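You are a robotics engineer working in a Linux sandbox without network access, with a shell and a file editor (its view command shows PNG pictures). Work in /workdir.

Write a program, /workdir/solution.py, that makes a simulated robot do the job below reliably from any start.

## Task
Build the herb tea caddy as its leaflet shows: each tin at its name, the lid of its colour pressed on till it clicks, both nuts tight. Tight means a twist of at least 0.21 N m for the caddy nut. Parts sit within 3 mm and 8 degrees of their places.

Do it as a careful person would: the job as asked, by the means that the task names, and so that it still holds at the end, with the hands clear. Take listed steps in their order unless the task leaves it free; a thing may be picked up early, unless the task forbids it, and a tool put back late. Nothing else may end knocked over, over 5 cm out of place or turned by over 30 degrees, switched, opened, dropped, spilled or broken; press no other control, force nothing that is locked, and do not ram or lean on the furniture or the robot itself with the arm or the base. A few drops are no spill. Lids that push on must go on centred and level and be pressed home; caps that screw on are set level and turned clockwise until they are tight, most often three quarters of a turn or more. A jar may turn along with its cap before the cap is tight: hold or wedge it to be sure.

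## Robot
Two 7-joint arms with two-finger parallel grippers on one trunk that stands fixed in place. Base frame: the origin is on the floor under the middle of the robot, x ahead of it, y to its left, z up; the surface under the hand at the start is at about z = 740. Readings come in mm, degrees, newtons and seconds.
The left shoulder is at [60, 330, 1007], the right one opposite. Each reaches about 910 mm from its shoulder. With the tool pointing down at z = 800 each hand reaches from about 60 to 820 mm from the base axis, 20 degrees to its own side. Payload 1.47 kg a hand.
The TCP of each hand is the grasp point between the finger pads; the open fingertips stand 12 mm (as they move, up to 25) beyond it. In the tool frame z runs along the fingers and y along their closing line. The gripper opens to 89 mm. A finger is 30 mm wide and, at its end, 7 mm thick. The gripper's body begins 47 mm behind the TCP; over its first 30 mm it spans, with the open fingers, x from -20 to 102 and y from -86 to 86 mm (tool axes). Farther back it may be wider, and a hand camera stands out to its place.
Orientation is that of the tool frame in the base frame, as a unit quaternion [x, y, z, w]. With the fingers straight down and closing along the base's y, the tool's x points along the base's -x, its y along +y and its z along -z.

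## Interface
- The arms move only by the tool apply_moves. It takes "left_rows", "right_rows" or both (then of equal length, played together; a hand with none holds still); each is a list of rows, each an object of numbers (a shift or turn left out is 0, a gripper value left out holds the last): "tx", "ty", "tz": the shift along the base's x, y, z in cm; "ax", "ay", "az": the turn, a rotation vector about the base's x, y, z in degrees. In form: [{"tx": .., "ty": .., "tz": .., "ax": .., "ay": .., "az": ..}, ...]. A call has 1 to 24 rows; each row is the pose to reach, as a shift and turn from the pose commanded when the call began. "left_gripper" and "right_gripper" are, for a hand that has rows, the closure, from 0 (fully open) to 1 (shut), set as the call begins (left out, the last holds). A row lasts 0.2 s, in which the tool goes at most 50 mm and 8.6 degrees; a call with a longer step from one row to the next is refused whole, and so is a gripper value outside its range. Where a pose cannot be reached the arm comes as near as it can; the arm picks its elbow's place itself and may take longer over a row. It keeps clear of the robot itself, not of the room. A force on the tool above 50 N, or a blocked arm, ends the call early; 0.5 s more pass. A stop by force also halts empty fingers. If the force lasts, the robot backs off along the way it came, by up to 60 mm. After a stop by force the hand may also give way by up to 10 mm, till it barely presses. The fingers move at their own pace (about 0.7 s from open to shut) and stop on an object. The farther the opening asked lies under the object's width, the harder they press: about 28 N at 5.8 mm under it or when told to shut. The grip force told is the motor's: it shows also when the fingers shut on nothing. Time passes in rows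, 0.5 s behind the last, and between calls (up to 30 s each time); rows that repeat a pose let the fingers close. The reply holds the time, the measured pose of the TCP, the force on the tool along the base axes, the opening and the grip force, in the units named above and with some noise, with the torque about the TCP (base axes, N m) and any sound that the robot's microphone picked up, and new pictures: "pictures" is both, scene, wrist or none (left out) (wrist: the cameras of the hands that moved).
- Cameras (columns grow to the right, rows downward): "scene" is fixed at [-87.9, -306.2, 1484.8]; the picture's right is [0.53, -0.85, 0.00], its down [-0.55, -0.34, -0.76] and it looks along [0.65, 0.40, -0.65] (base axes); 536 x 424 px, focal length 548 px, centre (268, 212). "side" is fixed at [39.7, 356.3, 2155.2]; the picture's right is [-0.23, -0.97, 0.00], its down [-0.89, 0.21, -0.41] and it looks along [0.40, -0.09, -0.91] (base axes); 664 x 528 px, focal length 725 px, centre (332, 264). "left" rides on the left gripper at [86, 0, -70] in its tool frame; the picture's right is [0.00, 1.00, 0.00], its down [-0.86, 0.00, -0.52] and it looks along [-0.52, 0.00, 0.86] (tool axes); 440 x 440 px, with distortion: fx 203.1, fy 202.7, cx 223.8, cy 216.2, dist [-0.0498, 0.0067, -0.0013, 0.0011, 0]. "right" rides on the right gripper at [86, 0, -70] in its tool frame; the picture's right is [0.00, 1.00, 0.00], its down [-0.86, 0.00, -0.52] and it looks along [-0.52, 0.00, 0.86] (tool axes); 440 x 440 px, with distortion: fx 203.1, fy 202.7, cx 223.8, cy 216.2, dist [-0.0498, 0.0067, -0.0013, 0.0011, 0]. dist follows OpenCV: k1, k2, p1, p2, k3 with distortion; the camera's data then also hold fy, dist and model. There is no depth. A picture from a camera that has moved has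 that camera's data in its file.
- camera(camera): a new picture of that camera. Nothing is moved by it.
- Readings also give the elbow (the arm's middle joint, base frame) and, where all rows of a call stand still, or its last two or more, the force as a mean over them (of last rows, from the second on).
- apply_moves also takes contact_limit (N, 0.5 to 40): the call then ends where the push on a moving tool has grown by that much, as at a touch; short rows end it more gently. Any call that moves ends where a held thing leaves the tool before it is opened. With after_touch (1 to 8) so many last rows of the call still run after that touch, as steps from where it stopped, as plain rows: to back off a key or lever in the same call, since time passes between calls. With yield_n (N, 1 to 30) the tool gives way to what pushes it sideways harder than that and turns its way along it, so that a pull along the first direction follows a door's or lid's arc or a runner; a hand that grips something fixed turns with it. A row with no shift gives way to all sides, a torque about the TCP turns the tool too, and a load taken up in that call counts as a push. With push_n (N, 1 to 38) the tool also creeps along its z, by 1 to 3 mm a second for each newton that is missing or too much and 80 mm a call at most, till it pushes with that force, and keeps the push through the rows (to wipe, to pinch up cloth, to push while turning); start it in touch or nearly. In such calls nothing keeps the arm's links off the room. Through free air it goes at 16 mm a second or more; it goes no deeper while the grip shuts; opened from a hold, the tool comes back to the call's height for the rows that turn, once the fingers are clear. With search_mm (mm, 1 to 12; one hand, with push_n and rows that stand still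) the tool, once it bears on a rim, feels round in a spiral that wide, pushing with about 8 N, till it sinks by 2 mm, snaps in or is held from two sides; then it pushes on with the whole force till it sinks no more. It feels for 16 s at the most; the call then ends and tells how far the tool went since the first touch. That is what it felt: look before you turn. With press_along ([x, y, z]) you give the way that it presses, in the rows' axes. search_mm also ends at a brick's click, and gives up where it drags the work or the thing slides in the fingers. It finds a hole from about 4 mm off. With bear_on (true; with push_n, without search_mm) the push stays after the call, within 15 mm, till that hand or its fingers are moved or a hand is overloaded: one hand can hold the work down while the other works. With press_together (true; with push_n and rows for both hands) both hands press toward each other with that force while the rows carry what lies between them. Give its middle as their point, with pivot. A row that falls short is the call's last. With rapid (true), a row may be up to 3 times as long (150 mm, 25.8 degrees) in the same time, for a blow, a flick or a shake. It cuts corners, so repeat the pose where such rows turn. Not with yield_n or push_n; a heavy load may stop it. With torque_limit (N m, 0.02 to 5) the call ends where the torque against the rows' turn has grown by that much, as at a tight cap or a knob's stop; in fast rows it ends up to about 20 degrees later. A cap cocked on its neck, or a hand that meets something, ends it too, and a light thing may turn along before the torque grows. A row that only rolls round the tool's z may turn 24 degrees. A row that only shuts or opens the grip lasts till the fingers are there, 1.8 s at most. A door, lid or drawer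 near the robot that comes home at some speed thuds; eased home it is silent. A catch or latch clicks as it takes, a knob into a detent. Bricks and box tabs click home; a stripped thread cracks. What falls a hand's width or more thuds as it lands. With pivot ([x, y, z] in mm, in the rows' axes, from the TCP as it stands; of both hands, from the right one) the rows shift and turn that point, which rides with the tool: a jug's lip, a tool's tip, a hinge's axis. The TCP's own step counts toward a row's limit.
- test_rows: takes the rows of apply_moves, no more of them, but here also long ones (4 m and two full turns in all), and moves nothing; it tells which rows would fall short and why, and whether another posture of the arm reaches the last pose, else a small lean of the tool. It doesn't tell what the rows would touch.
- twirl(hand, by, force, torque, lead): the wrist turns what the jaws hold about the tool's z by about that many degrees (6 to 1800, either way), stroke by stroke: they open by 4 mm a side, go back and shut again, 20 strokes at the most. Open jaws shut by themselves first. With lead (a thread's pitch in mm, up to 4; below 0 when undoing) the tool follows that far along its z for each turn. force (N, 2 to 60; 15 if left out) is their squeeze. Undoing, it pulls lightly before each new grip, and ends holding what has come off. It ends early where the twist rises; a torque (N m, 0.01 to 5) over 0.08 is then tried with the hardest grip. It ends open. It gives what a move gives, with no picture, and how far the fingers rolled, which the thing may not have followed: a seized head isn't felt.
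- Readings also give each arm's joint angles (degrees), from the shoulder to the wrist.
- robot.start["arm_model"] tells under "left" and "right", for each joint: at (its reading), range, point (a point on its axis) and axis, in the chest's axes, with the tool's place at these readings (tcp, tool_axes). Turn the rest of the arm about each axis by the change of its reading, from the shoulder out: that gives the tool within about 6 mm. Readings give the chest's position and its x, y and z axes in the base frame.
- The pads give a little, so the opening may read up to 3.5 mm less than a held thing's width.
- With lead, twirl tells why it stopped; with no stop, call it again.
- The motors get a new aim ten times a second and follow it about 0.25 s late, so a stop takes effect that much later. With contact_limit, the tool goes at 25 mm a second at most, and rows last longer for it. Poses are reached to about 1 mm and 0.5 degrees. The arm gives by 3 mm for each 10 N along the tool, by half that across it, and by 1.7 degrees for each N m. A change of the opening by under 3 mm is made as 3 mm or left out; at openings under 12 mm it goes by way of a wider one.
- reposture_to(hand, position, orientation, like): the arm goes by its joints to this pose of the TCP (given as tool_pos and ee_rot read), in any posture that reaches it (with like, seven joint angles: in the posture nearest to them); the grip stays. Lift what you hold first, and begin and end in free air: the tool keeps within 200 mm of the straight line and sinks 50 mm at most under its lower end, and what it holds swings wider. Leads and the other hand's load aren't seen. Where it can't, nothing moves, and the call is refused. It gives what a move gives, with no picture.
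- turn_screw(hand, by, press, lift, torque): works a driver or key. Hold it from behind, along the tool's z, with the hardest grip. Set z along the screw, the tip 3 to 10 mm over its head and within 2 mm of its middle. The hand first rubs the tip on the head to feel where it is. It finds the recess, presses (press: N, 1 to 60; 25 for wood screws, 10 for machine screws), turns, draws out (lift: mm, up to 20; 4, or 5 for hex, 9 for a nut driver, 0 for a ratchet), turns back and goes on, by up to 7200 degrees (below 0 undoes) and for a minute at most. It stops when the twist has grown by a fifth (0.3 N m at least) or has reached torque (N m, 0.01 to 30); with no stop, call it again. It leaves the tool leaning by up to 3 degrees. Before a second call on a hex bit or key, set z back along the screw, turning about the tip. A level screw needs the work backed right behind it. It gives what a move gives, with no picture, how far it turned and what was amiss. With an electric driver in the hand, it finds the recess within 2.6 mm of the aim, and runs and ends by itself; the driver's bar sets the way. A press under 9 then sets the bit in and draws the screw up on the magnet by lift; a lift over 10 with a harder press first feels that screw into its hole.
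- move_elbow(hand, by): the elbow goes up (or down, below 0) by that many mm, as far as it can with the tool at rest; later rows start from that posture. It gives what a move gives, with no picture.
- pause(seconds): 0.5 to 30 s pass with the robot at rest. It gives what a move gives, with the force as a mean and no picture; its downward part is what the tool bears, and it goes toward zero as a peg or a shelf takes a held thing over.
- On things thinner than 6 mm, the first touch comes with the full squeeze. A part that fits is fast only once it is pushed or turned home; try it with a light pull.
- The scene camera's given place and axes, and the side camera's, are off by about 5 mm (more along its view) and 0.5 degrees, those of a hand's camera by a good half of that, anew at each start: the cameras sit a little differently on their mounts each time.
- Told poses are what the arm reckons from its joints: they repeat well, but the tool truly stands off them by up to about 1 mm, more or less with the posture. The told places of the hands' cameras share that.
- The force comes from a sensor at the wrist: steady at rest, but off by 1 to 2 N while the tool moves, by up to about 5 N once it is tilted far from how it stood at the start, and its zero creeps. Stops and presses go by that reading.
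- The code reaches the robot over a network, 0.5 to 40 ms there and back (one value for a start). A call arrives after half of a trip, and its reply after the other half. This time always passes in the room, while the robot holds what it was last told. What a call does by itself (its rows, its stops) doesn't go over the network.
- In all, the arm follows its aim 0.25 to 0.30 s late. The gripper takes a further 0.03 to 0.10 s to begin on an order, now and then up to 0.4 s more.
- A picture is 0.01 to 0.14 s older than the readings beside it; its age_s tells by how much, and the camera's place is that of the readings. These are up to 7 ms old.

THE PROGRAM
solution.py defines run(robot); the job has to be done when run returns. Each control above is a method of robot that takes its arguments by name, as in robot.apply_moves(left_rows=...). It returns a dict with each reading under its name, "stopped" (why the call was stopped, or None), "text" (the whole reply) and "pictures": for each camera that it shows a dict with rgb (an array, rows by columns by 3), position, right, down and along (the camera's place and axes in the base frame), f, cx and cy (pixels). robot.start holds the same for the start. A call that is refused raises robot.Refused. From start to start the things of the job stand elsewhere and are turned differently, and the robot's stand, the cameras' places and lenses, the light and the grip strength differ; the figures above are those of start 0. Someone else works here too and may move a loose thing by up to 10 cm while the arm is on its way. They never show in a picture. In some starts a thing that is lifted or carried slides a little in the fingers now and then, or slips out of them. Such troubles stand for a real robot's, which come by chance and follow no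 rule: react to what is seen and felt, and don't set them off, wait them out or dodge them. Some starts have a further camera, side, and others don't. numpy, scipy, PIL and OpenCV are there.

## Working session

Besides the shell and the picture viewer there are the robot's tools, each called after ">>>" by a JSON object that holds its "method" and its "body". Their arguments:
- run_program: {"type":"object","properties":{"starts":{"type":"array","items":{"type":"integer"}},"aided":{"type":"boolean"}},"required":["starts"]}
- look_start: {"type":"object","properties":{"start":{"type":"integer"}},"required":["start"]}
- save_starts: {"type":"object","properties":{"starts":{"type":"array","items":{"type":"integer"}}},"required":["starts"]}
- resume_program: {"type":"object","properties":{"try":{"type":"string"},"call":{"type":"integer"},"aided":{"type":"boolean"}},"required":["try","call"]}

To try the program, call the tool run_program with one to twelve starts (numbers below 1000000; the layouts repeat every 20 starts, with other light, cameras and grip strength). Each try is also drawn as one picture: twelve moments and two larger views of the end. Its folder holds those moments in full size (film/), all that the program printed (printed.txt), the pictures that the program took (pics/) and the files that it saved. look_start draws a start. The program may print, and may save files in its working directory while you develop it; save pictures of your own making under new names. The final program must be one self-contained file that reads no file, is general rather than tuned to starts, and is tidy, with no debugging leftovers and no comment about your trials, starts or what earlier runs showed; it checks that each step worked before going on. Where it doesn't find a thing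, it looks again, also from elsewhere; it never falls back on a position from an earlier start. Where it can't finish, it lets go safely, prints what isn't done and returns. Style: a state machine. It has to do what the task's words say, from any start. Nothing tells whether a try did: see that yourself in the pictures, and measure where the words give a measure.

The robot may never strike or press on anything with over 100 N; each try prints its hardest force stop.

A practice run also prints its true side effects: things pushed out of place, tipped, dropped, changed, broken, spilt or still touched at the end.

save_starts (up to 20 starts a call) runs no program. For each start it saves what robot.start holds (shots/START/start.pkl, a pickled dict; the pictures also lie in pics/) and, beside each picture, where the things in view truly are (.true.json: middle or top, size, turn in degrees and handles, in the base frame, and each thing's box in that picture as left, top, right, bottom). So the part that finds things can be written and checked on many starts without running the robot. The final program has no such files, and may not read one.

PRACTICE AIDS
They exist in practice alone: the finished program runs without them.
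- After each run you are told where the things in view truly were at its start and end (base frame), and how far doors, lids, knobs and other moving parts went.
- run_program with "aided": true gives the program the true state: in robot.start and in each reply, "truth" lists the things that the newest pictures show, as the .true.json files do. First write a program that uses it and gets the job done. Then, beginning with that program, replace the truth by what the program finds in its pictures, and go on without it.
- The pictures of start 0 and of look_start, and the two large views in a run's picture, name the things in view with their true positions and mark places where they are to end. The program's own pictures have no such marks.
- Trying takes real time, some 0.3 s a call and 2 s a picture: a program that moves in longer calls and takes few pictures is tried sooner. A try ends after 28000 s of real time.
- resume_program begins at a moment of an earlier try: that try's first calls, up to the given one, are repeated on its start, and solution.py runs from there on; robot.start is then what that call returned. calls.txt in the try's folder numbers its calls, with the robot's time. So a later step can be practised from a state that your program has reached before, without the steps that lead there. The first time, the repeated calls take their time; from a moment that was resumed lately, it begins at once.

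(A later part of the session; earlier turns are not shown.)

```bash
cd /workdir && for r in runs/035_start*; do echo $r; grep -E "^  (TIGHTEN|RELEASE: .*nut|START_NUT)" $r/printed.txt; grep -E "twirl|'by'" $r/printed.txt | cut -c1-330; done
```

```text
runs/035_start101
  START_NUT: first nut  (call 610, pic 129, clock 1001, cpu 115)
  TIGHTEN: first nut  (call 611, pic 129, clock 1003, cpu 115)
  RELEASE: first nut  (call 701, pic 129, clock 1189, cpu 115)
  START_NUT: second nut  (call 719, pic 133, clock 1216, cpu 116)
  TIGHTEN: second nut  (call 720, pic 133, clock 1218, cpu 116)
  RELEASE: second nut  (call 806, pic 133, clock 1394, cpu 116)
      #133 r n0 {'hand': 'right', 'by': 300} -> [300.3 -519.6 1060.3|-38.4/0.1] F[0.1, 0.1, -0.1] T0.00 g88.9/0 right hand out of reach, approached as far as the arm can: row 1
      #154 l n0 {'hand': 'left', 'by': 300} -> [299.8 520.1 1059.9|38.5/0.2] F[-0.2, 0.7, 0.0] T0.02 g88.9/0 left hand out of reach, approached as far as the arm can: row 1
      #183 r n0 {'hand': 'right', 'by': 300} -> [300.2 -520.1 1060.3|-38.2/0.2] F[0.1, 0.0, -0.1] T0.00 g65.7/0 right hand out of reach, approached as far as the arm can: row 1
      #203 l n0 {'hand': 'left', 'by': 300} -> [300.2 519.5 1059.8|38.5/0.2] F[-0.2, 0.6, -0.3] T0.02 g88.5/0 left hand out of reach, approached as far as the arm can: row 1
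      #274 r n0 {'hand': 'right', 'by': 300} -> [299.5 -519.8 1060.1|-38.4/0.3] F[0.0, 0.0, -0.1] T0.00 g65.4/0 right hand out of reach, approached as far as the arm can: row 1
      #295 l n0 {'hand': 'left', 'by': 300} -> [299.6 519.8 1059.5|38.4/0.2] F[-0.1, 0.5, -0.1] T0.02 g88.9/0 left hand out of reach, approached as far as the arm can: row 1
      #376 r n0 {'hand': 'right', 'by': 300} -> [299.7 -520.1 1059.4|-38.4/0.1] F[0.4, 0.2, 0.1] T0.00 g65.7/0 right hand out of reach, approached as far as the arm can: row 1
      #395 l n0 {'hand': 'left', 'by': 300} -> [300.0 519.9 1059.7|38.3/0.1] F[0.0, 0.6, 0.2] T0.02 g0.0/23 left hand out of reach, approached as far as the arm can: row 1
      #484 r n0 {'hand': 'right', 'by': 300} -> [300.2 -519.7 1060.7|-38.2/0.3] F[0.3, 0.2, -0.1] T0.00 g68.8/0 right hand out of reach, approached as far as the arm can: row 1
      #504 l n0 {'hand': 'left', 'by': 300} -> [299.6 520.2 1059.5|38.3/0.3] F[0.3, 0.7, 0.3] T0.02 g0.0/23 left hand out of reach, approached as far as the arm can: row 1
      #693 l n0 {'hand': 'left', 'by': 20, 'force': 40, 'torque': 0.3} -> [439.1 213.5 825.4|8.3/0.1] F[0.4, 1.3, 0.3] T0.01 g41.4/0 fingers rolled: 20.0|strokes: 1
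      #697 l n0 {'hand': 'left', 'by': 20, 'force': 40, 'torque': 0.3} -> [438.1 213.3 825.0|8.1/0.6] F[0.6, 1.1, 0.5] T0.00 g41.4/0 fingers rolled: 20.0|strokes: 2
      #701 l n0 {'hand': 'left', 'by': 20, 'force': 40, 'torque': 0.3} -> [439.1 213.5 825.9|28.1/0.2] F[1.0, 1.0, 0.2] T0.01 g41.0/0 fingers rolled: 1.0|strokes: 2|stopped: the twist at the wrist rose to the torque asked for
      #802 l n0 {'hand': 'left', 'by': 20, 'force': 40, 'torque': 0.3} -> [678.2 269.2 826.2|4.7/0.0] F[0.5, 1.0, 0.7] T0.01 g40.7/0 fingers rolled: 20.0|strokes: 2
      #806 l n0 {'hand': 'left', 'by': 20, 'force': 40, 'torque': 0.3} -> [678.3 269.2 826.8|22.3/0.2] F[0.8, 0.8, 0.4] T0.01 g40.7/0 fingers rolled: 1.0|strokes: 2|stopped: the twist at the wrist rose to the torque asked for
runs/035_start103
  START_NUT: first nut  (call 482, pic 107, clock 833, cpu 107)
  TIGHTEN: first nut  (call 483, pic 107, clock 835, cpu 107)
  RELEASE: first nut  (call 569, pic 107, clock 1008, cpu 107)
  START_NUT: second nut  (call 586, pic 111, clock 1032, cpu 108)
  TIGHTEN: second nut  (call 587, pic 111, clock 1034, cpu 108)
  RELEASE: second nut  (call 669, pic 111, clock 1192, cpu 108)
      #120 r n0 {'hand': 'right', 'by': 300} -> [299.8 -519.6 1060.0|-38.4/0.3] F[-0.1, 0.0, 0.1] T-0.01 g88.9/0 right hand out of reach, approached as far as the arm can: row 1
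      #139 l n0 {'hand': 'left', 'by': 300} -> [300.1 519.7 1059.9|38.3/0.2] F[-0.3, 0.4, 0.0] T0.00 g88.9/0 left hand out of reach, approached as far as the arm can: row 1
      #158 r n0 {'hand': 'right', 'by': 300} -> [300.3 -520.3 1060.4|-38.2/0.1] F[0.0, -0.1, 0.3] T-0.01 g65.5/0 right hand out of reach, approached as far as the arm can: row 1
      #177 l n0 {'hand': 'left', 'by': 300} -> [299.8 520.0 1059.6|38.3/0.3] F[-0.4, 0.2, 0.2] T0.00 g88.5/0 left hand out of reach, approached as far as the arm can: row 1
      #228 r n0 {'hand': 'right', 'by': 300} -> [299.9 -519.9 1059.7|-38.3/0.3] F[-0.3, 0.3, 0.4] T-0.03 g65.5/0 right hand out of reach, approached as far as the arm can: row 1
      #245 l n0 {'hand': 'left', 'by': 300} -> [300.0 519.8 1059.8|38.5/0.1] F[-0.4, 0.2, 0.3] T0.00 g88.5/0 left hand out of reach, approached as far as the arm can: row 1
      #565 l n0 {'hand': 'left', 'by': 20, 'force': 40, 'torque': 0.3} -> [435.6 267.5 824.4|-18.2/0.2] F[-0.9, 0.1, -0.2] T0.01 g41.0/0 fingers rolled: 20.0|strokes: 2
      #569 l n0 {'hand': 'left', 'by': 20, 'force': 40, 'torque': 0.3} -> [436.3 267.6 824.1|0.5/0.1] F[-0.9, 0.1, -0.1] T0.01 g41.3/0 fingers rolled: 1.0|strokes: 2|stopped: the twist at the wrist rose to the torque asked for
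      #669 l n0 {'hand': 'left', 'by': 20, 'force': 40, 'torque': 0.3} -> [677.1 222.9 824.1|-6.2/0.2] F[-1.0, 0.2, 0.0] T0.00 g41.0/0 fingers rolled: 1.0|strokes: 2|stopped: the twist at the wrist rose to the torque asked for
runs/035_start104
  START_NUT: first nut  (call 452, pic 105, clock 769, cpu 115)
  TIGHTEN: first nut  (call 453, pic 105, clock 771, cpu 115)
  RELEASE: first nut  (call 575, pic 105, clock 1064, cpu 115)
  START_NUT: second nut  (call 606, pic 115, clock 1116, cpu 118)
  TIGHTEN: second nut  (call 607, pic 115, clock 1118, cpu 118)
  RELEASE: second nut  (call 693, pic 115, clock 1288, cpu 119)
      #535 l n0 {'hand': 'left', 'by': 20, 'force': 40, 'torque': 0.3} -> [430.6 232.5 824.9|-13.7/0.2] F[0.0, -0.3, 0.0] T0.03 g41.6/0 fingers rolled: 20.0|strokes: 2
      #539 l n0 {'hand': 'left', 'by': 20, 'force': 40, 'torque': 0.3} -> [429.7 232.2 824.8|-15.6/0.1] F[-0.2, -0.4, 0.0] T0.04 g41.6/0 fingers rolled: 20.0|strokes: 1
      #543 l n0 {'hand': 'left', 'by': 20, 'force': 40, 'torque': 0.3} -> [430.5 232.1 824.6|-15.9/0.3] F[-0.2, -0.4, -0.1] T0.03 g40.8/0 fingers rolled: 20.0|strokes: 2
      #547 l n0 {'hand': 'left', 'by': 20, 'force': 40, 'torque': 0.3} -> [429.7 232.5 825.3|-14.4/0.3] F[0.1, -0.4, 0.0] T0.03 g40.8/0 fingers rolled: 20.0|strokes: 2
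      #551 l n0 {'hand': 'left', 'by': 20, 'force': 40, 'torque': 0.3} -> [431.1 232.2 825.5|-15.2/0.2] F[0.0, -0.4, 0.0] T0.04 g40.8/0 fingers rolled: 20.0|strokes: 1
      #555 l n0 {'hand': 'left', 'by': 20, 'force': 40, 'torque': 0.3} -> [431.3 232.5 825.0|-15.1/0.2] F[-0.2, -0.3, -0.1] T0.03 g40.8/0 fingers rolled: 20.0|strokes: 1
      #559 l n0 {'hand': 'left', 'by': 20, 'force': 40, 'torque': 0.3} -> [430.0 232.7 824.5|-15.2/0.0] F[-0.1, -0.1, 0.0] T0.03 g40.8/0 fingers rolled: 20.0|strokes: 1
      #563 l n0 {'hand': 'left', 'by': 20, 'force': 40, 'torque': 0.3} -> [430.8 232.5 825.1|-14.9/0.2] F[-0.1, -0.4, 0.0] T0.03 g40.8/0 fingers rolled: 20.0|strokes: 1
      #567 l n0 {'hand': 'left', 'by': 20, 'force': 40, 'torque': 0.3} -> [430.2 232.9 824.9|-15.1/0.0] F[0.0, -0.2, 0.1] T0.03 g40.8/0 fingers rolled: 20.0|strokes: 1
      #571 l n0 {'hand': 'left', 'by': 20, 'force': 40, 'torque': 0.3} -> [430.5 232.9 824.6|-14.3/0.0] F[0.0, -0.1, 0.0] T0.02 g40.8/0 fingers rolled: 20.0|strokes: 2
      #575 l n0 {'hand': 'left', 'by': 20, 'force': 40, 'torque': 0.3} -> [430.2 233.0 824.6|4.4/0.2] F[0.0, -0.2, 0.0] T0.03 g40.8/0 fingers rolled: 1.0|strokes: 2|stopped: the twist at the wrist rose to the torque asked for
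      #689 l n0 {'hand': 'left', 'by': 20, 'force': 40, 'torque': 0.3} -> [672.8 194.5 824.5|-16.0/0.2] F[0.1, -0.2, -0.3] T0.05 g42.4/0 fingers rolled: 20.0|strokes: 1
      #693 l n0 {'hand': 'left', 'by': 20, 'force': 40, 'torque': 0.3} -> [672.8 194.5 825.2|2.2/0.1] F[0.0, -0.2, 0.0] T0.04 g42.0/0 fingers rolled: 1.0|strokes: 2|stopped: the twist at the wrist rose to the torque asked for
runs/035_start106
  START_NUT: first nut  (call 565, pic 126, clock 983, cpu 128)
  TIGHTEN: first nut  (call 566, pic 126, clock 985, cpu 128)
  RELEASE: first nut  (call 664, pic 126, clock 1194, cpu 128)
  START_NUT: second nut  (call 679, pic 130, clock 1217, cpu 129)
  TIGHTEN: second nut  (call 680, pic 130, clock 1219, cpu 129)
  RELEASE: second nut  (call 762, pic 130, clock 1377, cpu 130)
      #143 r n0 {'hand': 'right', 'by': 300} -> [300.2 -520.4 1060.4|-38.3/0.0] F[0.6, 0.3, -0.6] T0.00 g88.8/0 right hand out of reach, approached as far as the arm can: row 1
      #163 l n0 {'hand': 'left', 'by': 300} -> [299.7 519.9 1059.6|38.5/0.2] F[-0.1, -0.1, -0.1] T0.01 g88.4/0 left hand out of reach, approached as far as the arm can: row 1
      #198 r n0 {'hand': 'right', 'by': 300} -> [299.9 -519.6 1059.9|-38.5/0.2] F[0.3, 0.3, -0.6] T0.00 g66.2/0 right hand out of reach, approached as far as the arm can: row 1
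      #220 l n0 {'hand': 'left', 'by': 300} -> [299.6 520.0 1059.7|38.5/0.0] F[0.0, -0.4, 0.2] T0.01 g88.8/0 left hand out of reach, approached as far as the arm can: row 1
      #285 r n0 {'hand': 'right', 'by': 300} -> [300.3 -519.9 1059.8|-38.5/0.2] F[0.1, 0.4, -0.1] T0.00 g65.5/0 right hand out of reach, approached as far as the arm can: row 1
      #305 r n0 {'hand': 'right', 'by': 300} -> [299.6 -519.9 1059.8|-38.4/0.3] F[0.1, 0.6, -0.5] T0.00 g45.1/28 right hand out of reach, approached as far as the arm can: row 1
      #315 l n0 {'hand': 'left', 'by': 300} -> [300.0 519.9 1059.5|38.2/0.1] F[0.1, -0.3, 0.1] T0.02 g88.4/0 left hand out of reach, approached as far as the arm can: row 1
      #648 l n0 {'hand': 'left', 'by': 20, 'force': 40, 'torque': 0.3} -> [730.1 136.0 824.6|-20.0/0.2] F[-0.3, 0.0, 0.4] T0.01 g41.4/0 fingers rolled: 20.0|strokes: 2
      #652 l n0 {'hand': 'left', 'by': 20, 'force': 40, 'torque': 0.3} -> [730.4 136.3 824.4|-21.6/0.2] F[-0.1, -0.1, 0.4] T0.01 g41.4/0 fingers rolled: 20.0|strokes: 1
      #656 l n0 {'hand': 'left', 'by': 20, 'force': 40, 'torque': 0.3} -> [730.7 135.9 824.1|-21.8/0.3] F[0.0, 0.1, 0.3] T0.01 g41.4/0 fingers rolled: 20.0|strokes: 1
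      #660 l n0 {'hand': 'left', 'by': 20, 'force': 40, 'torque': 0.3} -> [731.2 136.0 824.4|-21.4/0.1] F[-0.1, 0.0, 0.3] T0.01 g41.4/0 fingers rolled: 20.0|strokes: 1
      #664 l n0 {'hand': 'left', 'by': 20, 'force': 40, 'torque': 0.3} -> [731.0 136.0 824.2|-3.4/0.2] F[-0.1, -0.1, 0.2] T0.02 g41.4/0 fingers rolled: 1.0|strokes: 2|stopped: the twist at the wrist rose to the torque asked for
      #762 l n0 {'hand': 'left', 'by': 20, 'force': 40, 'torque': 0.3} -> [493.6 199.0 824.1|-6.2/0.1] F[-0.2, 0.2, 0.3] T0.01 g40.7/0 fingers rolled: 1.0|strokes: 2|stopped: the twist at the wrist rose to the torque asked for
runs/035_start108
  START_NUT: first nut  (call 544, pic 117, clock 919, cpu 114)
  TIGHTEN: first nut  (call 545, pic 117, clock 921, cpu 114)
  RELEASE: first nut  (call 631, pic 117, clock 1090, cpu 115)
  START_NUT: second nut  (call 648, pic 121, clock 1115, cpu 116)
  TIGHTEN: second nut  (call 649, pic 121, clock 1117, cpu 116)
  RELEASE: second nut  (call 801, pic 121, clock 1459, cpu 116)
      #127 r n0 {'hand': 'right', 'by': 300} -> [300.5 -520.0 1060.7|-38.5/0.2] F[0.4, -0.7, -0.2] T-0.01 g88.9/0 right hand out of reach, approached as far as the arm can: row 1
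      #141 l n0 {'hand': 'left', 'by': 300} -> [299.8 519.9 1059.9|38.2/0.4] F[0.6, 0.0, -0.4] T0.00 g88.4/0 left hand out of reach, approached as far as the arm can: row 1
      #164 r n0 {'hand': 'right', 'by': 300} -> [300.3 -520.0 1059.7|-38.2/0.1] F[0.3, -0.7, 0.3] T-0.01 g61.1/0 right hand out of reach, approached as far as the arm can: row 1 J[-172.   42.  148.  131.  -21.   87.   22.]
      #182 l n0 {'hand': 'left', 'by': 300} -> [299.6 519.8 1060.0|38.5/0.1] F[0.8, -0.3, -0.3] T0.01 g88.9/0 left hand out of reach, approached as far as the arm can: row 1
      #217 r n0 {'hand': 'right', 'by': 300} -> [299.8 -520.2 1059.9|-38.3/0.2] F[0.3, -0.6, 0.2] T-0.01 g65.3/0 right hand out of reach, approached as far as the arm can: row 1
      #234 l n0 {'hand': 'left', 'by': 300} -> [299.8 520.0 1060.0|38.3/0.3] F[0.7, -0.2, -0.2] T-0.01 g88.4/0 left hand out of reach, approached as far as the arm can: row 1
      #253 r n0 {'hand': 'right', 'by': 300} -> [299.9 -520.3 1060.0|-38.5/0.3] F[0.3, -0.6, 0.3] T-0.01 g65.5/0 right hand out of reach, approached as far as the arm can: row 1
      #271 l n0 {'hand': 'left', 'by': 300} -> [300.0 519.7 1059.4|38.4/0.2] F[0.8, -0.2, -0.3] T0.00 g88.4/0 left hand out of reach, approached as far as the arm can: row 1
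      #351 r n0 {'hand': 'right', 'by': 300} -> [299.9 -520.0 1059.5|-38.4/0.1] F[0.8, 0.0, 0.1] T-0.01 g66.3/0 right hand out of reach, approached as far as the arm can: row 1
      #370 l n0 {'hand': 'left', 'by': 300} -> [300.0 519.7 1060.2|38.4/0.3] F[0.4, -0.3, -0.1] T0.00 g0.0/21 left hand out of reach, approached as far as the arm can: row 1
      #627 l n0 {'hand': 'left', 'by': 20, 'force': 40, 'torque': 0.3} -> [673.5 131.3 826.8|-26.6/0.2] F[0.2, -0.4, 0.1] T-0.02 g41.1/0 fingers rolled: 20.0|strokes: 1
      #631 l n0 {'hand': 'left', 'by': 20, 'force': 40, 'torque': 0.3} -> [674.3 131.6 826.4|-8.9/0.4] F[-0.2, 0.1, 0.1] T-0.02 g42.1/0 fingers rolled: 1.0|strokes: 2|stopped: the twist at the wrist rose to the torque asked for
      #733 l n0 {'hand': 'left', 'by': 20, 'force': 40, 'torque': 0.3} -> [442.1 213.3 825.7|-25.5/0.1] F[-0.1, -0.7, 0.5] T-0.01 g42.1/0 fingers rolled: 20.0|strokes: 1
      #737 l n0 {'hand': 'left', 'by': 20, 'force': 40, 'torque': 0.3} -> [442.0 213.3 825.6|-26.0/0.2] F[0.2, -0.8, 0.1] T-0.01 g42.1/0 fingers rolled: 20.0|strokes: 1
      #741 l n0 {'hand': 'left', 'by': 20, 'force': 40, 'torque': 0.3} -> [441.7 213.5 825.7|-25.8/0.1] F[-0.1, -0.9, 0.0] T-0.01 g42.1/0 fingers rolled: 20.0|strokes: 1
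      #745 l n0 {'hand': 'left', 'by': 20, 'force': 40, 'torque': 0.3} -> [441.9 213.3 825.6|-25.8/0.0] F[0.1, -0.4, 0.0] T-0.01 g42.1/0 fingers rolled: 20.0|strokes: 1
      #749 l n0 {'hand': 'left', 'by': 20, 'force': 40, 'torque': 0.3} -> [441.9 213.2 825.8|-25.8/0.0] F[0.3, -0.5, 0.3] T-0.01 g42.1/0 fingers rolled: 20.0|strokes: 1
      #753 l n0 {'hand': 'left', 'by': 20, 'force': 40, 'torque': 0.3} -> [442.1 213.6 826.3|-25.7/0.0] F[0.1, -0.5, 0.2] T0.00 g42.1/0 fingers rolled: 20.0|strokes: 1
      #757 l n0 {'hand': 'left', 'by': 20, 'force': 40, 'torque': 0.3} -> [442.2 213.6 826.4|-25.5/0.3] F[0.3, -0.5, 0.0] T-0.01 g42.1/0 fingers rolled: 20.0|strokes: 2
      #761 l n0 {'hand': 'left', 'by': 20, 'force': 40, 'torque': 0.3} -> [441.6 213.9 826.2|-25.8/0.0] F[0.2, -0.7, 0.2] T-0.01 g42.1/0 fingers rolled: 20.0|strokes: 1
      #765 l n0 {'hand': 'left', 'by': 20, 'force': 40, 'torque': 0.3} -> [442.1 213.7 825.9|-26.2/0.3] F[0.2, -0.2, 0.3] T-0.02 g42.1/0 fingers rolled: 20.0|strokes: 1
      #769 l n0 {'hand': 'left', 'by': 20, 'force': 40, 'torque': 0.3} -> [441.8 213.9 825.6|-25.7/0.1] F[-0.2, -0.6, -0.1] T-0.01 g42.1/0 fingers rolled: 20.0|strokes: 1
      #773 l n0 {'hand': 'left', 'by': 20, 'force': 40, 'torque': 0.3} -> [441.8 213.9 826.3|-27.1/0.2] F[-0.2, -0.5, 0.1] T-0.01 g42.1/0 fingers rolled: 20.0|strokes: 2
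      #777 l n0 {'hand': 'left', 'by': 20, 'force': 40, 'torque': 0.3} -> [442.3 214.0 826.0|-25.9/0.1] F[0.2, -0.7, 0.3] T-0.01 g42.1/0 fingers rolled: 20.0|strokes: 1
      #781 l n0 {'hand': 'left', 'by': 20, 'force': 40, 'torque': 0.3} -> [441.6 214.3 825.6|-26.1/0.2] F[-0.2, -0.7, 0.3] T-0.01 g42.1/0 fingers rolled: 20.0|strokes: 1
      #785 l n0 {'hand': 'left', 'by': 20, 'force': 40, 'torque': 0.3} -> [442.2 214.5 826.3|-25.3/0.1] F[-0.4, -0.5, 0.1] T-0.01 g42.4/0 fingers rolled: 20.0|strokes: 1
      #789 l n0 {'hand': 'left', 'by': 20, 'force': 40, 'torque': 0.3} -> [442.2 214.7 826.3|-25.5/0.1] F[-0.1, -0.9, 0.0] T-0.01 g42.4/0 fingers rolled: 20.0|strokes: 1
      #793 l n0 {'hand': 'left', 'by': 20, 'force': 40, 'torque': 0.3} -> [441.9 215.0 826.6|-26.1/0.2] F[-0.1, -0.7, 0.1] T-0.01 g42.4/0 fingers rolled: 20.0|strokes: 1
      #797 l n0 {'hand': 'left', 'by': 20, 'force': 40, 'torque': 0.3} -> [442.2 215.5 826.1|-25.8/0.1] F[-0.5, -0.8, -0.1] T-0.02 g42.4/0 fingers rolled: 20.0|strokes: 1
      #801 l n0 {'hand': 'left', 'by': 20, 'force': 40, 'torque': 0.3} -> [443.0 215.8 826.2|-8.8/0.3] F[0.0, -0.7, 0.2] T-0.01 g42.1/0 fingers rolled: 1.0|strokes: 2|stopped: the twist at the wrist rose to the torque asked for
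runs/035_start111
  START_NUT: first nut  (call 491, pic 111, clock 839, cpu 119)
  TIGHTEN: first nut  (call 492, pic 111, clock 841, cpu 119)
  TIGHTEN: first nut  (call 657, pic 112, clock 1196, cpu 120)
  RELEASE: first nut  (call 701, pic 112, clock 1322, cpu 120)
  START_NUT: second nut  (call 718, pic 116, clock 1347, cpu 121)
  TIGHTEN: second nut  (call 719, pic 116, clock 1349, cpu 121)
  RELEASE: second nut  (call 801, pic 116, clock 1506, cpu 122)
      #144 r n0 {'hand': 'right', 'by': 300} -> [299.5 -519.6 1060.6|-38.5/0.2] F[0.3, 0.2, -0.8] T0.00 g88.8/0 right hand out of reach, approached as far as the arm can: row 1
      #162 l n0 {'hand': 'left', 'by': 300} -> [300.0 519.7 1060.0|38.6/0.3] F[-0.4, -0.4, -0.4] T-0.01 g88.5/0 left hand out of reach, approached as far as the arm can: row 1
      #213 r n0 {'hand': 'right', 'by': 300} -> [299.7 -520.1 1059.2|-38.3/0.1] F[0.1, 0.1, -0.8] T0.00 g66.5/0 right hand out of reach, approached as far as the arm can: row 1
      #235 l n0 {'hand': 'left', 'by': 300} -> [300.1 520.4 1060.1|38.4/0.2] F[-0.2, -0.4, -0.8] T0.00 g88.5/0 left hand out of reach, approached as far as the arm can: row 1
      #574 l n0 {'hand': 'left', 'by': 20, 'force': 40, 'torque': 0.3} -> [488.5 234.3 825.3|6.7/0.1] F[-0.1, -0.5, -0.4] T0.00 g42.0/0 fingers rolled: 20.0|strokes: 1
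      #578 l n0 {'hand': 'left', 'by': 20, 'force': 40, 'torque': 0.3} -> [488.7 234.4 824.8|6.5/0.1] F[0.3, -1.0, -0.2] T0.00 g42.0/0 fingers rolled: 20.0|strokes: 1
      #584 l n0 {'hand': 'left', 'by': 20, 'force': 40, 'torque': 0.3} -> [488.2 234.4 824.4|6.7/0.2] F[0.3, -0.6, -0.6] T0.01 g42.0/0 fingers rolled: 20.0|strokes: 1
      #588 l n0 {'hand': 'left', 'by': 20, 'force': 40, 'torque': 0.3} -> [487.5 234.3 825.4|6.8/0.1] F[0.4, -0.7, -0.8] T0.00 g42.0/0 fingers rolled: 20.0|strokes: 1
      #592 l n0 {'hand': 'left', 'by': 20, 'force': 40, 'torque': 0.3} -> [488.0 234.1 825.2|6.5/0.2] F[0.6, -0.5, -0.8] T0.00 g42.0/0 fingers rolled: 20.0|strokes: 1
      #596 l n0 {'hand': 'left', 'by': 20, 'force': 40, 'torque': 0.3} -> [488.2 234.6 825.0|6.5/0.3] F[0.1, -0.6, -0.7] T0.01 g42.0/0 fingers rolled: 20.0|strokes: 1
      #600 l n0 {'hand': 'left', 'by': 20, 'force': 40, 'torque': 0.3} -> [487.7 234.6 825.4|6.5/0.1] F[0.3, -0.7, -0.5] T0.00 g42.0/0 fingers rolled: 20.0|strokes: 1
      #604 l n0 {'hand': 'left', 'by': 20, 'force': 40, 'torque': 0.3} -> [488.1 234.7 825.3|7.0/0.2] F[0.1, -0.4, -1.0] T0.00 g42.0/0 fingers rolled: 20.0|strokes: 1
      #608 l n0 {'hand': 'left', 'by': 20, 'force': 40, 'torque': 0.3} -> [487.6 234.7 824.3|6.7/0.1] F[0.0, -0.7, -0.5] T0.00 g42.0/0 fingers rolled: 20.0|strokes: 1
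      #612 l n0 {'hand': 'left', 'by': 20, 'force': 40, 'torque': 0.3} -> [487.1 234.3 824.2|6.5/0.1] F[0.1, -0.3, -0.5] T0.00 g42.0/0 fingers rolled: 20.0|strokes: 1
      #616 l n0 {'hand': 'left', 'by': 20, 'force': 40, 'torque': 0.3} -> [487.3 234.8 824.9|6.9/0.3] F[0.1, -0.5, -1.0] T0.00 g42.0/0 fingers rolled: 20.0|strokes: 1
      #620 l n0 {'hand': 'left', 'by': 20, 'force': 40, 'torque': 0.3} -> [487.9 234.6 824.2|6.3/0.4] F[0.2, -0.2, -0.8] T0.01 g42.0/0 fingers rolled: 20.0|strokes: 1
      #624 l n0 {'hand': 'left', 'by': 20, 'force': 40, 'torque': 0.3} -> [487.4 234.9 825.1|6.4/0.2] F[-0.2, -0.4, -1.0] T0.00 g42.0/0 fingers rolled: 20.0|strokes: 1
      #628 l n0 {'hand': 'left', 'by': 20, 'force': 40, 'torque': 0.3} -> [488.0 235.0 824.7|6.3/0.4] F[0.0, -0.8, -1.1] T0.00 g42.0/0 fingers rolled: 20.0|strokes: 1
      #632 l n0 {'hand': 'left', 'by': 20, 'force': 40, 'torque': 0.3} -> [487.2 234.8 825.3|6.7/0.3] F[0.3, -0.7, -0.7] T0.00 g42.0/0 fingers rolled: 20.0|strokes: 1
      #636 l n0 {'hand': 'left', 'by': 20, 'force': 40, 'torque': 0.3} -> [487.3 234.9 824.7|6.5/0.1] F[0.0, -0.8, -1.0] T0.00 g42.0/0 fingers rolled: 20.0|strokes: 1
      #640 l n0 {'hand': 'left', 'by': 20, 'force': 40, 'torque': 0.3} -> [488.5 235.3 825.2|6.3/0.2] F[0.0, -0.8, -0.6] T0.00 g42.0/0 fingers rolled: 20.0|strokes: 1
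      #644 l n0 {'hand': 'left', 'by': 20, 'force': 40, 'torque': 0.3} -> [487.1 235.1 824.6|6.8/0.3] F[-0.1, -1.1, -0.7] T0.00 g42.0/0 fingers rolled: 20.0|strokes: 1
      #648 l n0 {'hand': 'left', 'by': 20, 'force': 40, 'torque': 0.3} -> [486.9 235.4 825.3|6.5/0.1] F[0.1, -0.7, -0.7] T0.00 g42.0/0 fingers rolled: 20.0|strokes: 1
      #652 l n0 {'hand': 'left', 'by': 20, 'force': 40, 'torque': 0.3} -> [488.0 235.4 825.0|6.4/0.2] F[0.4, -0.8, -0.7] T0.00 g42.0/0 fingers rolled: 20.0|strokes: 1
      #661 l n0 {'hand': 'left', 'by': 20, 'force': 40, 'torque': 0.3} -> [487.2 235.6 824.7|6.0/0.3] F[0.1, -0.7, -0.7] T0.01 g42.0/0 fingers rolled: 20.0|strokes: 1
      #665 l n0 {'hand': 'left', 'by': 20, 'force': 40, 'torque': 0.3} -> [487.0 235.6 824.5|5.8/0.1] F[0.1, -0.7, -0.4] T0.01 g42.0/0 fingers rolled: 20.0|strokes: 1
      #669 l n0 {'hand': 'left', 'by': 20, 'force': 40, 'torque': 0.3} -> [487.3 235.8 824.8|5.0/0.3] F[0.2, -0.4, -0.6] T0.01 g42.0/0 fingers rolled: 20.0|strokes: 2
      #673 l n0 {'hand': 'left', 'by': 20, 'force': 40, 'torque': 0.3} -> [487.5 236.0 824.5|5.6/0.2] F[0.3, -0.5, -0.9] T0.00 g42.0/0 fingers rolled: 20.0|strokes: 1
      #677 l n0 {'hand': 'left', 'by': 20, 'force': 40, 'torque': 0.3} -> [486.5 236.0 825.1|6.0/0.3] F[0.4, -0.3, -1.0] T0.00 g42.5/0 fingers rolled: 20.0|strokes: 1
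      #681 l n0 {'hand': 'left', 'by': 20, 'force': 40, 'torque': 0.3} -> [486.5 236.1 825.0|5.8/0.1] F[0.5, -0.5, -1.0] T0.00 g42.5/0 fingers rolled: 20.0|strokes: 1
      #685 l n0 {'hand': 'left', 'by': 20, 'force': 40, 'torque': 0.3} -> [486.9 236.1 825.2|5.8/0.1] F[0.3, -1.1, -1.1] T0.00 g42.5/0 fingers rolled: 20.0|strokes: 1
      #689 l n0 {'hand': 'left', 'by': 20, 'force': 40, 'torque': 0.3} -> [486.8 236.6 826.1|5.8/0.2] F[0.2, -0.4, -0.9] T0.00 g42.5/0 fingers rolled: 20.0|strokes: 1
      #693 l n0 {'hand': 'left', 'by': 20, 'force': 40, 'torque': 0.3} -> [487.9 236.8 824.9|5.8/0.0] F[0.0, -0.3, -1.0] T-0.01 g41.2/0 fingers rolled: 20.0|strokes: 1
      #697 l n0 {'hand': 'left', 'by': 20, 'force': 40, 'torque': 0.3} -> [487.2 236.6 824.9|5.8/0.3] F[0.0, -0.6, -0.7] T-0.01 g42.5/0 fingers rolled: 20.0|strokes: 1
      #701 l n0 {'hand': 'left', 'by': 20, 'force': 40, 'torque': 0.3} -> [486.0 236.8 824.8|25.7/0.1] F[0.9, -0.6, -1.2] T-0.01 g42.0/0 fingers rolled: 1.0|strokes: 2|stopped: the twist at the wrist rose to the torque asked for
      #801 l n0 {'hand': 'left', 'by': 20, 'force': 40, 'torque': 0.3} -> [726.5 288.8 824.7|20.4/0.1] F[0.6, -0.7, -1.1] T0.00 g40.8/0 fingers rolled: 1.0|strokes: 2|stopped: the twist at the wrist rose to the torque asked for
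```

```bash
cd /workdir && for r in runs/035_start*; do echo $r $(grep -c "'by': 300" $r/printed.txt) $(grep -c "'like'" $r/printed.txt); done; grep -A2 -B2 "'by': 300" runs/035_start108/printed.txt | sed -e "s/'position.*'like'/like/; s/'orientation[^}]*//" | cut -c1-260 | head -40
```

```text
runs/035_start101 10 10
runs/035_start103 6 6
runs/035_start104 0 0
runs/035_start106 7 7
runs/035_start108 10 10
runs/035_start111 4 4
    plan green tin right tool [777.1 -175.6 776.5|-9.6/15.1] tw158 slack12 pitch90 gap66 spot None 0.0s
      #126 l n14  -> [299.5 519.7 1060.2|38.3/0.4] F[0.0, -0.4, -0.5] T0.00 g88.4/0 
      #127 r n0 {'hand': 'right', 'by': 300} -> [300.5 -520.0 1060.7|-38.5/0.2] F[0.4, -0.7, -0.2] T-0.01 g88.9/0 right hand out of reach, approached as far as the arm can: row 1
      #128 r n0 {'hand': 'right', like: [0, 20, 0, 95, 0, 65, 0], } -> [580.4 -329.5 1007.0|-0.0/0.2] F[0.2, -0.7, 0.1] T-0.01 g88.9/0  J[  8.   9.  -9. 100.   1.  72.  -1.]
      #129 r n13 {'right_gripper': 0.0} -> [777.1 -178.6 883.2|80.8/7.9] F[0.5, -0.8, 0.0] T0.00 g88.9/0 
--
  LOCATE: green tin  (call 140, pic 36, clock 268, cpu 93)
    plan green tin left tool [558.7 3.1 882.0|-13.7/52.4] tw186 slack265 pitch0 gap66 spot None 0.0s
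      #141 l n0 {'hand': 'left', 'by': 300} -> [299.8 519.9 1059.9|38.2/0.4] F[0.6, 0.0, -0.4] T0.00 g88.4/0 left hand out of reach, approached as far as the arm can: row 1
      #142 l n0 {'hand': 'left', like: [0, 20, 0, 95, 0, 65, 0], } -> [580.3 329.5 1006.7|-0.3/0.0] F[0.4, -0.2, -0.3] T0.01 g88.4/0  J[  9.   9. -10. 100.   2.  72.  -1.]
      #143 l n10 {'left_gripper': 0.26} -> [534.5 53.7 924.6|-13.5/52.3] F[1.0, -0.2, -0.6] T-0.14 g65.5/0 
--
    plan yellow tin right tool [704.0 -232.1 798.9|15.6/0.5] tw187 slack69 pitch0 gap66 spot [536.8 27.1 800.0|-150.0/0.0] 1.0s
      #163 l n13  -> [299.6 520.2 1060.3|38.5/0.3] F[0.6, -0.1, -0.3] T0.00 g88.9/0 
      #164 r n0 {'hand': 'right', 'by': 300} -> [300.3 -520.0 1059.7|-38.2/0.1] F[0.3, -0.7, 0.3] T-0.01 g61.1/0 right hand out of reach, approached as far as the arm can: row 1 J[-172.   42.  148.  131.  -21.   87.   22.]
      #165 r n0 {'hand': 'right', like: [0, 20, 0, 95, 0, 65, 0], } -> [579.7 -329.7 1007.2|0.0/0.2] F[0.5, -0.7, 0.1] T-0.01 g61.1/0  J[  8.   8.  -9. 100.   1.  71.  -1.]
      #166 r n7 {'right_gripper': 0.26} -> [703.7 -231.7 868.7|15.6/0.3] F[0.5, -0.6, 0.2] T0.00 g66.0/0 
--
    plan yellow tin left tool [537.8 28.2 804.2|-30.0/0.0] tw182 slack153 pitch0 gap66 spot None 0.1s
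      #181 r n19  -> [299.8 -520.7 1060.1|-38.3/0.2] F[0.5, -0.7, 0.2] T-0.01 g65.5/0 
      #182 l n0 {'hand': 'left', 'by': 300} -> [299.6 519.8 1060.0|38.5/0.1] F[0.8, -0.3, -0.3] T0.01 g88.9/0 left hand out of reach, approached as far as the arm can: row 1
      #183 l n0 {'hand': 'left', like: [0, 20, 0, 95, 0, 65, 0], } -> [580.1 331.0 1007.1|0.0/0.3] F[0.5, -0.5, -0.5] T0.01 g88.9/0  J[  8.   8.  -8. 100.   2.  71.  -1.]
      #184 l n10 {'left_gripper': 0.26} -> [537.4 27.0 873.9|-30.0/0.2] F[0.8, -0.3, -0.2] T0.00 g66.0/0 
--
    plan purple tin right tool [616.2 -186.9 798.0|30.0/0.2] tw196 slack144 pitch0 gap66 spot [536.6 27.1 800.0|-150.0/0.0] 1.0s
      #216 l n21  -> [299.7 520.0 1060.0|38.4/0.3] F[0.7, -0.4, -0.4] T0.00 g88.4/0 
      #217 r n0 {'hand': 'right', 'by': 300} -> [299.8 -520.2 1059.9|-38.3/0.2] F[0.3, -0.6, 0.2] T-0.01 g65.3/0 right hand out of reach, approached as far as the arm can: row 1
      #218 r n0 {'hand': 'right', like: [0, 20, 0, 95, 0, 65, 0], } -> [580.1 -329.1 1007.0|0.1/0.4] F[0.5, -0.5, 0.2] T-0.01 g65.3/0  J[ 10.   9. -10. 100.   2.  72.  -1.]
      #219 r n7 {'right_gripper': 0.26} -> [616.3 -188.0 867.9|30.1/0.3] F[0.2, -0.5, 0.2] T-0.01 g65.5/0 
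--
    plan purple tin left tool [537.2 28.5 804.2|-30.0/0.0] tw182 slack154 pitch0 gap66 spot None 0.2s
      #233 r n19  -> [299.9 -520.4 1060.5|-38.6/0.3] F[0.3, -0.3, 0.3] T-0.01 g65.5/0 
      #234 l n0 {'hand': 'left', 'by': 300} -> [299.8 520.0 1060.0|38.3/0.3] F[0.7, -0.2, -0.2] T-0.01 g88.4/0 left hand out of reach, approached as far as the arm can: row 1
      #235 l n0 {'hand': 'left', like: [0, 20, 0, 95, 0, 65, 0], } -> [579.8 332.0 1008.1|0.1/0.2] F[0.4, 0.0, -0.3] T0.00 g88.4/0  J[  3.   8.  -4. 100.   1.  72.  -1.]
      #236 l n10 {'left_gripper': 0.26} -> [537.3 26.6 873.6|-30.3/0.1] F[0.9, 0.0, -0.2] T0.00 g65.5/0 
--
    plan blue tin right tool [610.4 -262.2 797.6|-0.1/0.7] tw173 slack164 pitch0 gap66 spot [536.2 27.1 800.0|-150.0/0.0] 0.5s
      #252 l n16  -> [299.6 520.2 1059.5|38.5/0.2] F[0.7, -0.3, 0.1] T-0.01 g88.4/0 
      #253 r n0 {'hand': 'right', 'by': 300} -> [299.9 -520.3 1060.0|-38.5/0.3] F[0.3, -0.6, 0.3] T-0.01 g65.5/0 right hand out of reach, approached as far as the arm can: row 1
      #254 r n0 {'hand': 'right', like: [0, 20, 0, 95, 0, 65, 0], } -> [580.6 -328.2 1006.2|0.1/0.2] F[0.0, -0.1, 0.1] T-0.01 g65.5/0  J[  9.   9. -10. 100.   1.  72.  -1.]
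```

```bash
cd /workdir && for r in 101 103 104 106 108; do echo $r; grep -E "torque_limit|'by': 20" runs/035_start$r/printed.txt | grep -B1 "'by': 20" | grep -v "^--" | sed -e "s/{.*}//; s/F\[[^]]*\]//; s/the torque grew.*/STOP/; s/stopped in//; s/(left hand)://; s/^ *//" | cut -c1-110; done
```

```text
101
#691 l n5  -> [439.1 213.4 825.4|1.4/0.1]  T-0.16 g27.0/28  row 5  STOP
#693 l n0  -> [439.1 213.5 825.4|8.3/0.1]  T0.01 g41.4/0 fingers rolled: 20.0|strokes: 1
#695 l n5  -> [438.2 213.1 825.1|31.8/0.2]  T-0.03 g27.0/28  row 4  STOP
#697 l n0  -> [438.1 213.3 825.0|8.1/0.6]  T0.00 g41.4/0 fingers rolled: 20.0|strokes: 2
#699 l n5  -> [438.8 213.2 825.7|27.4/0.1]  T-0.03 g27.4/27  row 5  STOP
#701 l n0  -> [439.1 213.5 825.9|28.1/0.2]  T0.01 g41.0/0 fingers rolled: 1.0|strokes: 2|stopped: the twist at
#800 l n5  -> [678.5 269.1 826.8|-14.0/0.3]  T0.41 g27.0/28 
#802 l n0  -> [678.2 269.2 826.2|4.7/0.0]  T0.01 g40.7/0 fingers rolled: 20.0|strokes: 2
#804 l n5  -> [678.1 269.1 825.7|-14.2/0.3]  T0.23 g27.0/28 
#806 l n0  -> [678.3 269.2 826.8|22.3/0.2]  T0.01 g40.7/0 fingers rolled: 1.0|strokes: 2|stopped: the twist at
103
#563 l n5  -> [436.8 266.9 824.3|-37.7/0.2]  T0.42 g27.3/28 
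#565 l n0  -> [435.6 267.5 824.4|-18.2/0.2]  T0.01 g41.0/0 fingers rolled: 20.0|strokes: 2
#567 l n5  -> [436.1 267.5 823.9|-2.9/0.1]  T0.00 g27.3/28  row 5  STOP
#569 l n0  -> [436.3 267.6 824.1|0.5/0.1]  T0.01 g41.3/0 fingers rolled: 1.0|strokes: 2|stopped: the twist at 
#667 l n5  -> [677.9 222.3 823.6|-38.0/0.2]  T0.22 g26.9/28 
#669 l n0  -> [677.1 222.9 824.1|-6.2/0.2]  T0.00 g41.0/0 fingers rolled: 1.0|strokes: 2|stopped: the twist at
104
#533 l n5  -> [430.5 232.3 824.0|-23.0/0.2]  T-0.35 g26.8/28  row 5  STOP
#535 l n0  -> [430.6 232.5 824.9|-13.7/0.2]  T0.03 g41.6/0 fingers rolled: 20.0|strokes: 2
#537 l n5  -> [430.2 232.4 824.0|-35.6/0.1]  T0.36 g27.6/28 
#539 l n0  -> [429.7 232.2 824.8|-15.6/0.1]  T0.04 g41.6/0 fingers rolled: 20.0|strokes: 1
#541 l n5  -> [430.7 232.1 823.7|-35.2/0.3]  T0.32 g27.6/27 
#543 l n0  -> [430.5 232.1 824.6|-15.9/0.3]  T0.03 g40.8/0 fingers rolled: 20.0|strokes: 2
#545 l n5  -> [430.0 232.7 824.3|-35.4/0.2]  T0.35 g27.6/28 
#547 l n0  -> [429.7 232.5 825.3|-14.4/0.3]  T0.03 g40.8/0 fingers rolled: 20.0|strokes: 2
#549 l n5  -> [430.5 232.3 823.8|3.3/0.3]  T-0.02 g27.2/28  row 5  STOP
#551 l n0  -> [431.1 232.2 825.5|-15.2/0.2]  T0.04 g40.8/0 fingers rolled: 20.0|strokes: 1
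#553 l n5  -> [430.4 232.5 823.9|3.8/0.0]  T0.02 g27.2/28  row 5  STOP
#555 l n0  -> [431.3 232.5 825.0|-15.1/0.2]  T0.03 g40.8/0 fingers rolled: 20.0|strokes: 1
#557 l n5  -> [430.0 232.9 823.6|-35.4/0.1]  T0.35 g27.6/28 
#559 l n0  -> [430.0 232.7 824.5|-15.2/0.0]  T0.03 g40.8/0 fingers rolled: 20.0|strokes: 1
#561 l n5  -> [429.9 232.6 823.8|0.5/0.2]  T-0.08 g27.6/28  row 5  STOP
#563 l n0  -> [430.8 232.5 825.1|-14.9/0.2]  T0.03 g40.8/0 fingers rolled: 20.0|strokes: 1
#565 l n5  -> [430.3 232.8 823.9|-35.2/0.0]  T0.41 g27.2/28 
#567 l n0  -> [430.2 232.9 824.9|-15.1/0.0]  T0.03 g40.8/0 fingers rolled: 20.0|strokes: 1
#569 l n5  -> [430.4 232.7 823.8|-0.6/0.2]  T-0.07 g27.6/27  row 5  STOP
#571 l n0  -> [430.5 232.9 824.6|-14.3/0.0]  T0.02 g40.8/0 fingers rolled: 20.0|strokes: 2
#573 l n5  -> [430.7 233.0 824.1|-0.5/0.3]  T-0.08 g27.2/28  row 5  STOP
#575 l n0  -> [430.2 233.0 824.6|4.4/0.2]  T0.03 g40.8/0 fingers rolled: 1.0|strokes: 2|stopped: the twist at 
#687 l n5  -> [672.9 194.4 824.2|-36.4/0.3]  T0.24 g28.0/27 
#689 l n0  -> [672.8 194.5 824.5|-16.0/0.2]  T0.05 g42.4/0 fingers rolled: 20.0|strokes: 1
#691 l n5  -> [673.1 194.4 824.0|14.0/0.1]  T0.14 g26.8/28  row 4  STOP
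#693 l n0  -> [672.8 194.5 825.2|2.2/0.1]  T0.04 g42.0/0 fingers rolled: 1.0|strokes: 2|stopped: the twist at 
106
#646 l n5  -> [731.0 135.6 823.6|-26.6/0.3]  T-0.17 g26.6/28  row 5  STOP
#648 l n0  -> [730.1 136.0 824.6|-20.0/0.2]  T0.01 g41.4/0 fingers rolled: 20.0|strokes: 2
#650 l n5  -> [731.1 135.8 823.9|-41.9/0.3]  T0.28 g28.1/28 
#652 l n0  -> [730.4 136.3 824.4|-21.6/0.2]  T0.01 g41.4/0 fingers rolled: 20.0|strokes: 1
#654 l n5  -> [731.7 135.5 823.5|-41.7/0.4]  T0.26 g27.8/28 
#656 l n0  -> [730.7 135.9 824.1|-21.8/0.3]  T0.01 g41.4/0 fingers rolled: 20.0|strokes: 1
#658 l n5  -> [731.4 135.4 823.6|-41.5/0.1]  T0.30 g27.8/28 
#660 l n0  -> [731.2 136.0 824.4|-21.4/0.1]  T0.01 g41.4/0 fingers rolled: 20.0|strokes: 1
#662 l n5  -> [730.6 136.1 823.3|-41.6/0.0]  T0.27 g27.8/28 
#664 l n0  -> [731.0 136.0 824.2|-3.4/0.2]  T0.02 g41.4/0 fingers rolled: 1.0|strokes: 2|stopped: the twist at
#760 l n5  -> [493.6 198.5 823.8|-40.8/0.3]  T-0.17 g26.6/28  row 5  STOP
#762 l n0  -> [493.6 199.0 824.1|-6.2/0.1]  T0.01 g40.7/0 fingers rolled: 1.0|strokes: 2|stopped: the twist at
108
#625 l n5  -> [673.9 130.9 826.1|-31.4/0.2]  T0.14 g26.8/28  row 5  STOP
#627 l n0  -> [673.5 131.3 826.8|-26.6/0.2]  T-0.02 g41.1/0 fingers rolled: 20.0|strokes: 1
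#629 l n5  -> [672.8 131.3 825.5|0.6/0.1]  T0.01 g26.8/28  row 4  STOP
#631 l n0  -> [674.3 131.6 826.4|-8.9/0.4]  T-0.02 g42.1/0 fingers rolled: 1.0|strokes: 2|stopped: the twist a
#731 l n5  -> [442.2 213.3 825.7|-27.7/0.1]  T-0.23 g26.8/28  row 5  STOP
#733 l n0  -> [442.1 213.3 825.7|-25.5/0.1]  T-0.01 g42.1/0 fingers rolled: 20.0|strokes: 1
#735 l n5  -> [441.9 213.6 825.6|5.6/0.3]  T0.07 g26.8/28  row 4  STOP
#737 l n0  -> [442.0 213.3 825.6|-26.0/0.2]  T-0.01 g42.1/0 fingers rolled: 20.0|strokes: 1
#739 l n5  -> [441.7 213.6 825.7|5.0/0.1]  T0.09 g27.3/28  row 4  STOP
#741 l n0  -> [441.7 213.5 825.7|-25.8/0.1]  T-0.01 g42.1/0 fingers rolled: 20.0|strokes: 1
#743 l n5  -> [441.9 213.6 825.5|4.9/0.0]  T-0.02 g27.3/28  row 4  STOP
#745 l n0  -> [441.9 213.3 825.6|-25.8/0.0]  T-0.01 g42.1/0 fingers rolled: 20.0|strokes: 1
#747 l n5  -> [442.0 213.6 825.9|5.8/0.0]  T0.00 g26.8/28  row 4  STOP
#749 l n0  -> [441.9 213.2 825.8|-25.8/0.0]  T-0.01 g42.1/0 fingers rolled: 20.0|strokes: 1
#751 l n5  -> [442.0 213.8 825.4|5.8/0.0]  T0.02 g26.8/28  row 4  STOP
#753 l n0  -> [442.1 213.6 826.3|-25.7/0.0]  T0.00 g42.1/0 fingers rolled: 20.0|strokes: 1
#755 l n5  -> [441.6 213.9 825.1|6.7/0.2]  T0.10 g26.8/28  row 4  STOP
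#757 l n0  -> [442.2 213.6 826.4|-25.5/0.3]  T-0.01 g42.1/0 fingers rolled: 20.0|strokes: 2
#759 l n5  -> [441.7 213.5 825.1|-46.1/0.1]  T0.22 g28.1/28 
#761 l n0  -> [441.6 213.9 826.2|-25.8/0.0]  T-0.01 g42.1/0 fingers rolled: 20.0|strokes: 1
#763 l n5  -> [441.8 214.0 825.5|5.8/0.3]  T0.06 g26.8/28  row 4  STOP
#765 l n0  -> [442.1 213.7 825.9|-26.2/0.3]  T-0.02 g42.1/0 fingers rolled: 20.0|strokes: 1
#767 l n5  -> [442.0 214.0 825.5|4.9/0.4]  T0.00 g26.8/28  row 4  STOP
#769 l n0  -> [441.8 213.9 825.6|-25.7/0.1]  T-0.01 g42.1/0 fingers rolled: 20.0|strokes: 1
#771 l n5  -> [441.5 214.2 826.2|5.3/0.3]  T0.07 g26.8/28  row 4  STOP
#773 l n0  -> [441.8 213.9 826.3|-27.1/0.2]  T-0.01 g42.1/0 fingers rolled: 20.0|strokes: 2
#775 l n5  -> [441.7 214.2 825.9|4.8/0.1]  T0.02 g26.8/28  row 4  STOP
#777 l n0  -> [442.3 214.0 826.0|-25.9/0.1]  T-0.01 g42.1/0 fingers rolled: 20.0|strokes: 1
#779 l n5  -> [441.7 214.4 825.8|4.2/0.2]  T-0.01 g26.8/28  row 4  STOP
#781 l n0  -> [441.6 214.3 825.6|-26.1/0.2]  T-0.01 g42.1/0 fingers rolled: 20.0|strokes: 1
#783 l n5  -> [441.9 213.9 825.4|-45.6/0.2]  T0.24 g28.1/28 
#785 l n0  -> [442.2 214.5 826.3|-25.3/0.1]  T-0.01 g42.4/0 fingers rolled: 20.0|strokes: 1
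#787 l n5  -> [441.7 215.2 825.4|3.6/0.3]  T-0.02 g26.8/28  row 4  STOP
#789 l n0  -> [442.2 214.7 826.3|-25.5/0.1]  T-0.01 g42.4/0 fingers rolled: 20.0|strokes: 1
#791 l n5  -> [441.9 215.2 826.1|4.1/0.3]  T0.08 g26.8/28  row 4  STOP
#793 l n0  -> [441.9 215.0 826.6|-26.1/0.2]  T-0.01 g42.4/0 fingers rolled: 20.0|strokes: 1
#795 l n5  -> [441.6 215.6 825.9|3.8/0.1]  T0.13 g26.8/28  row 4  STOP
#797 l n0  -> [442.2 215.5 826.1|-25.8/0.1]  T-0.02 g42.4/0 fingers rolled: 20.0|strokes: 1
#799 l n5  -> [441.9 215.6 825.7|3.8/0.4]  T-0.08 g26.8/28  row 4  STOP
#801 l n0  -> [443.0 215.8 826.2|-8.8/0.3]  T-0.01 g42.1/0 fingers rolled: 1.0|strokes: 2|stopped: the twist a
```

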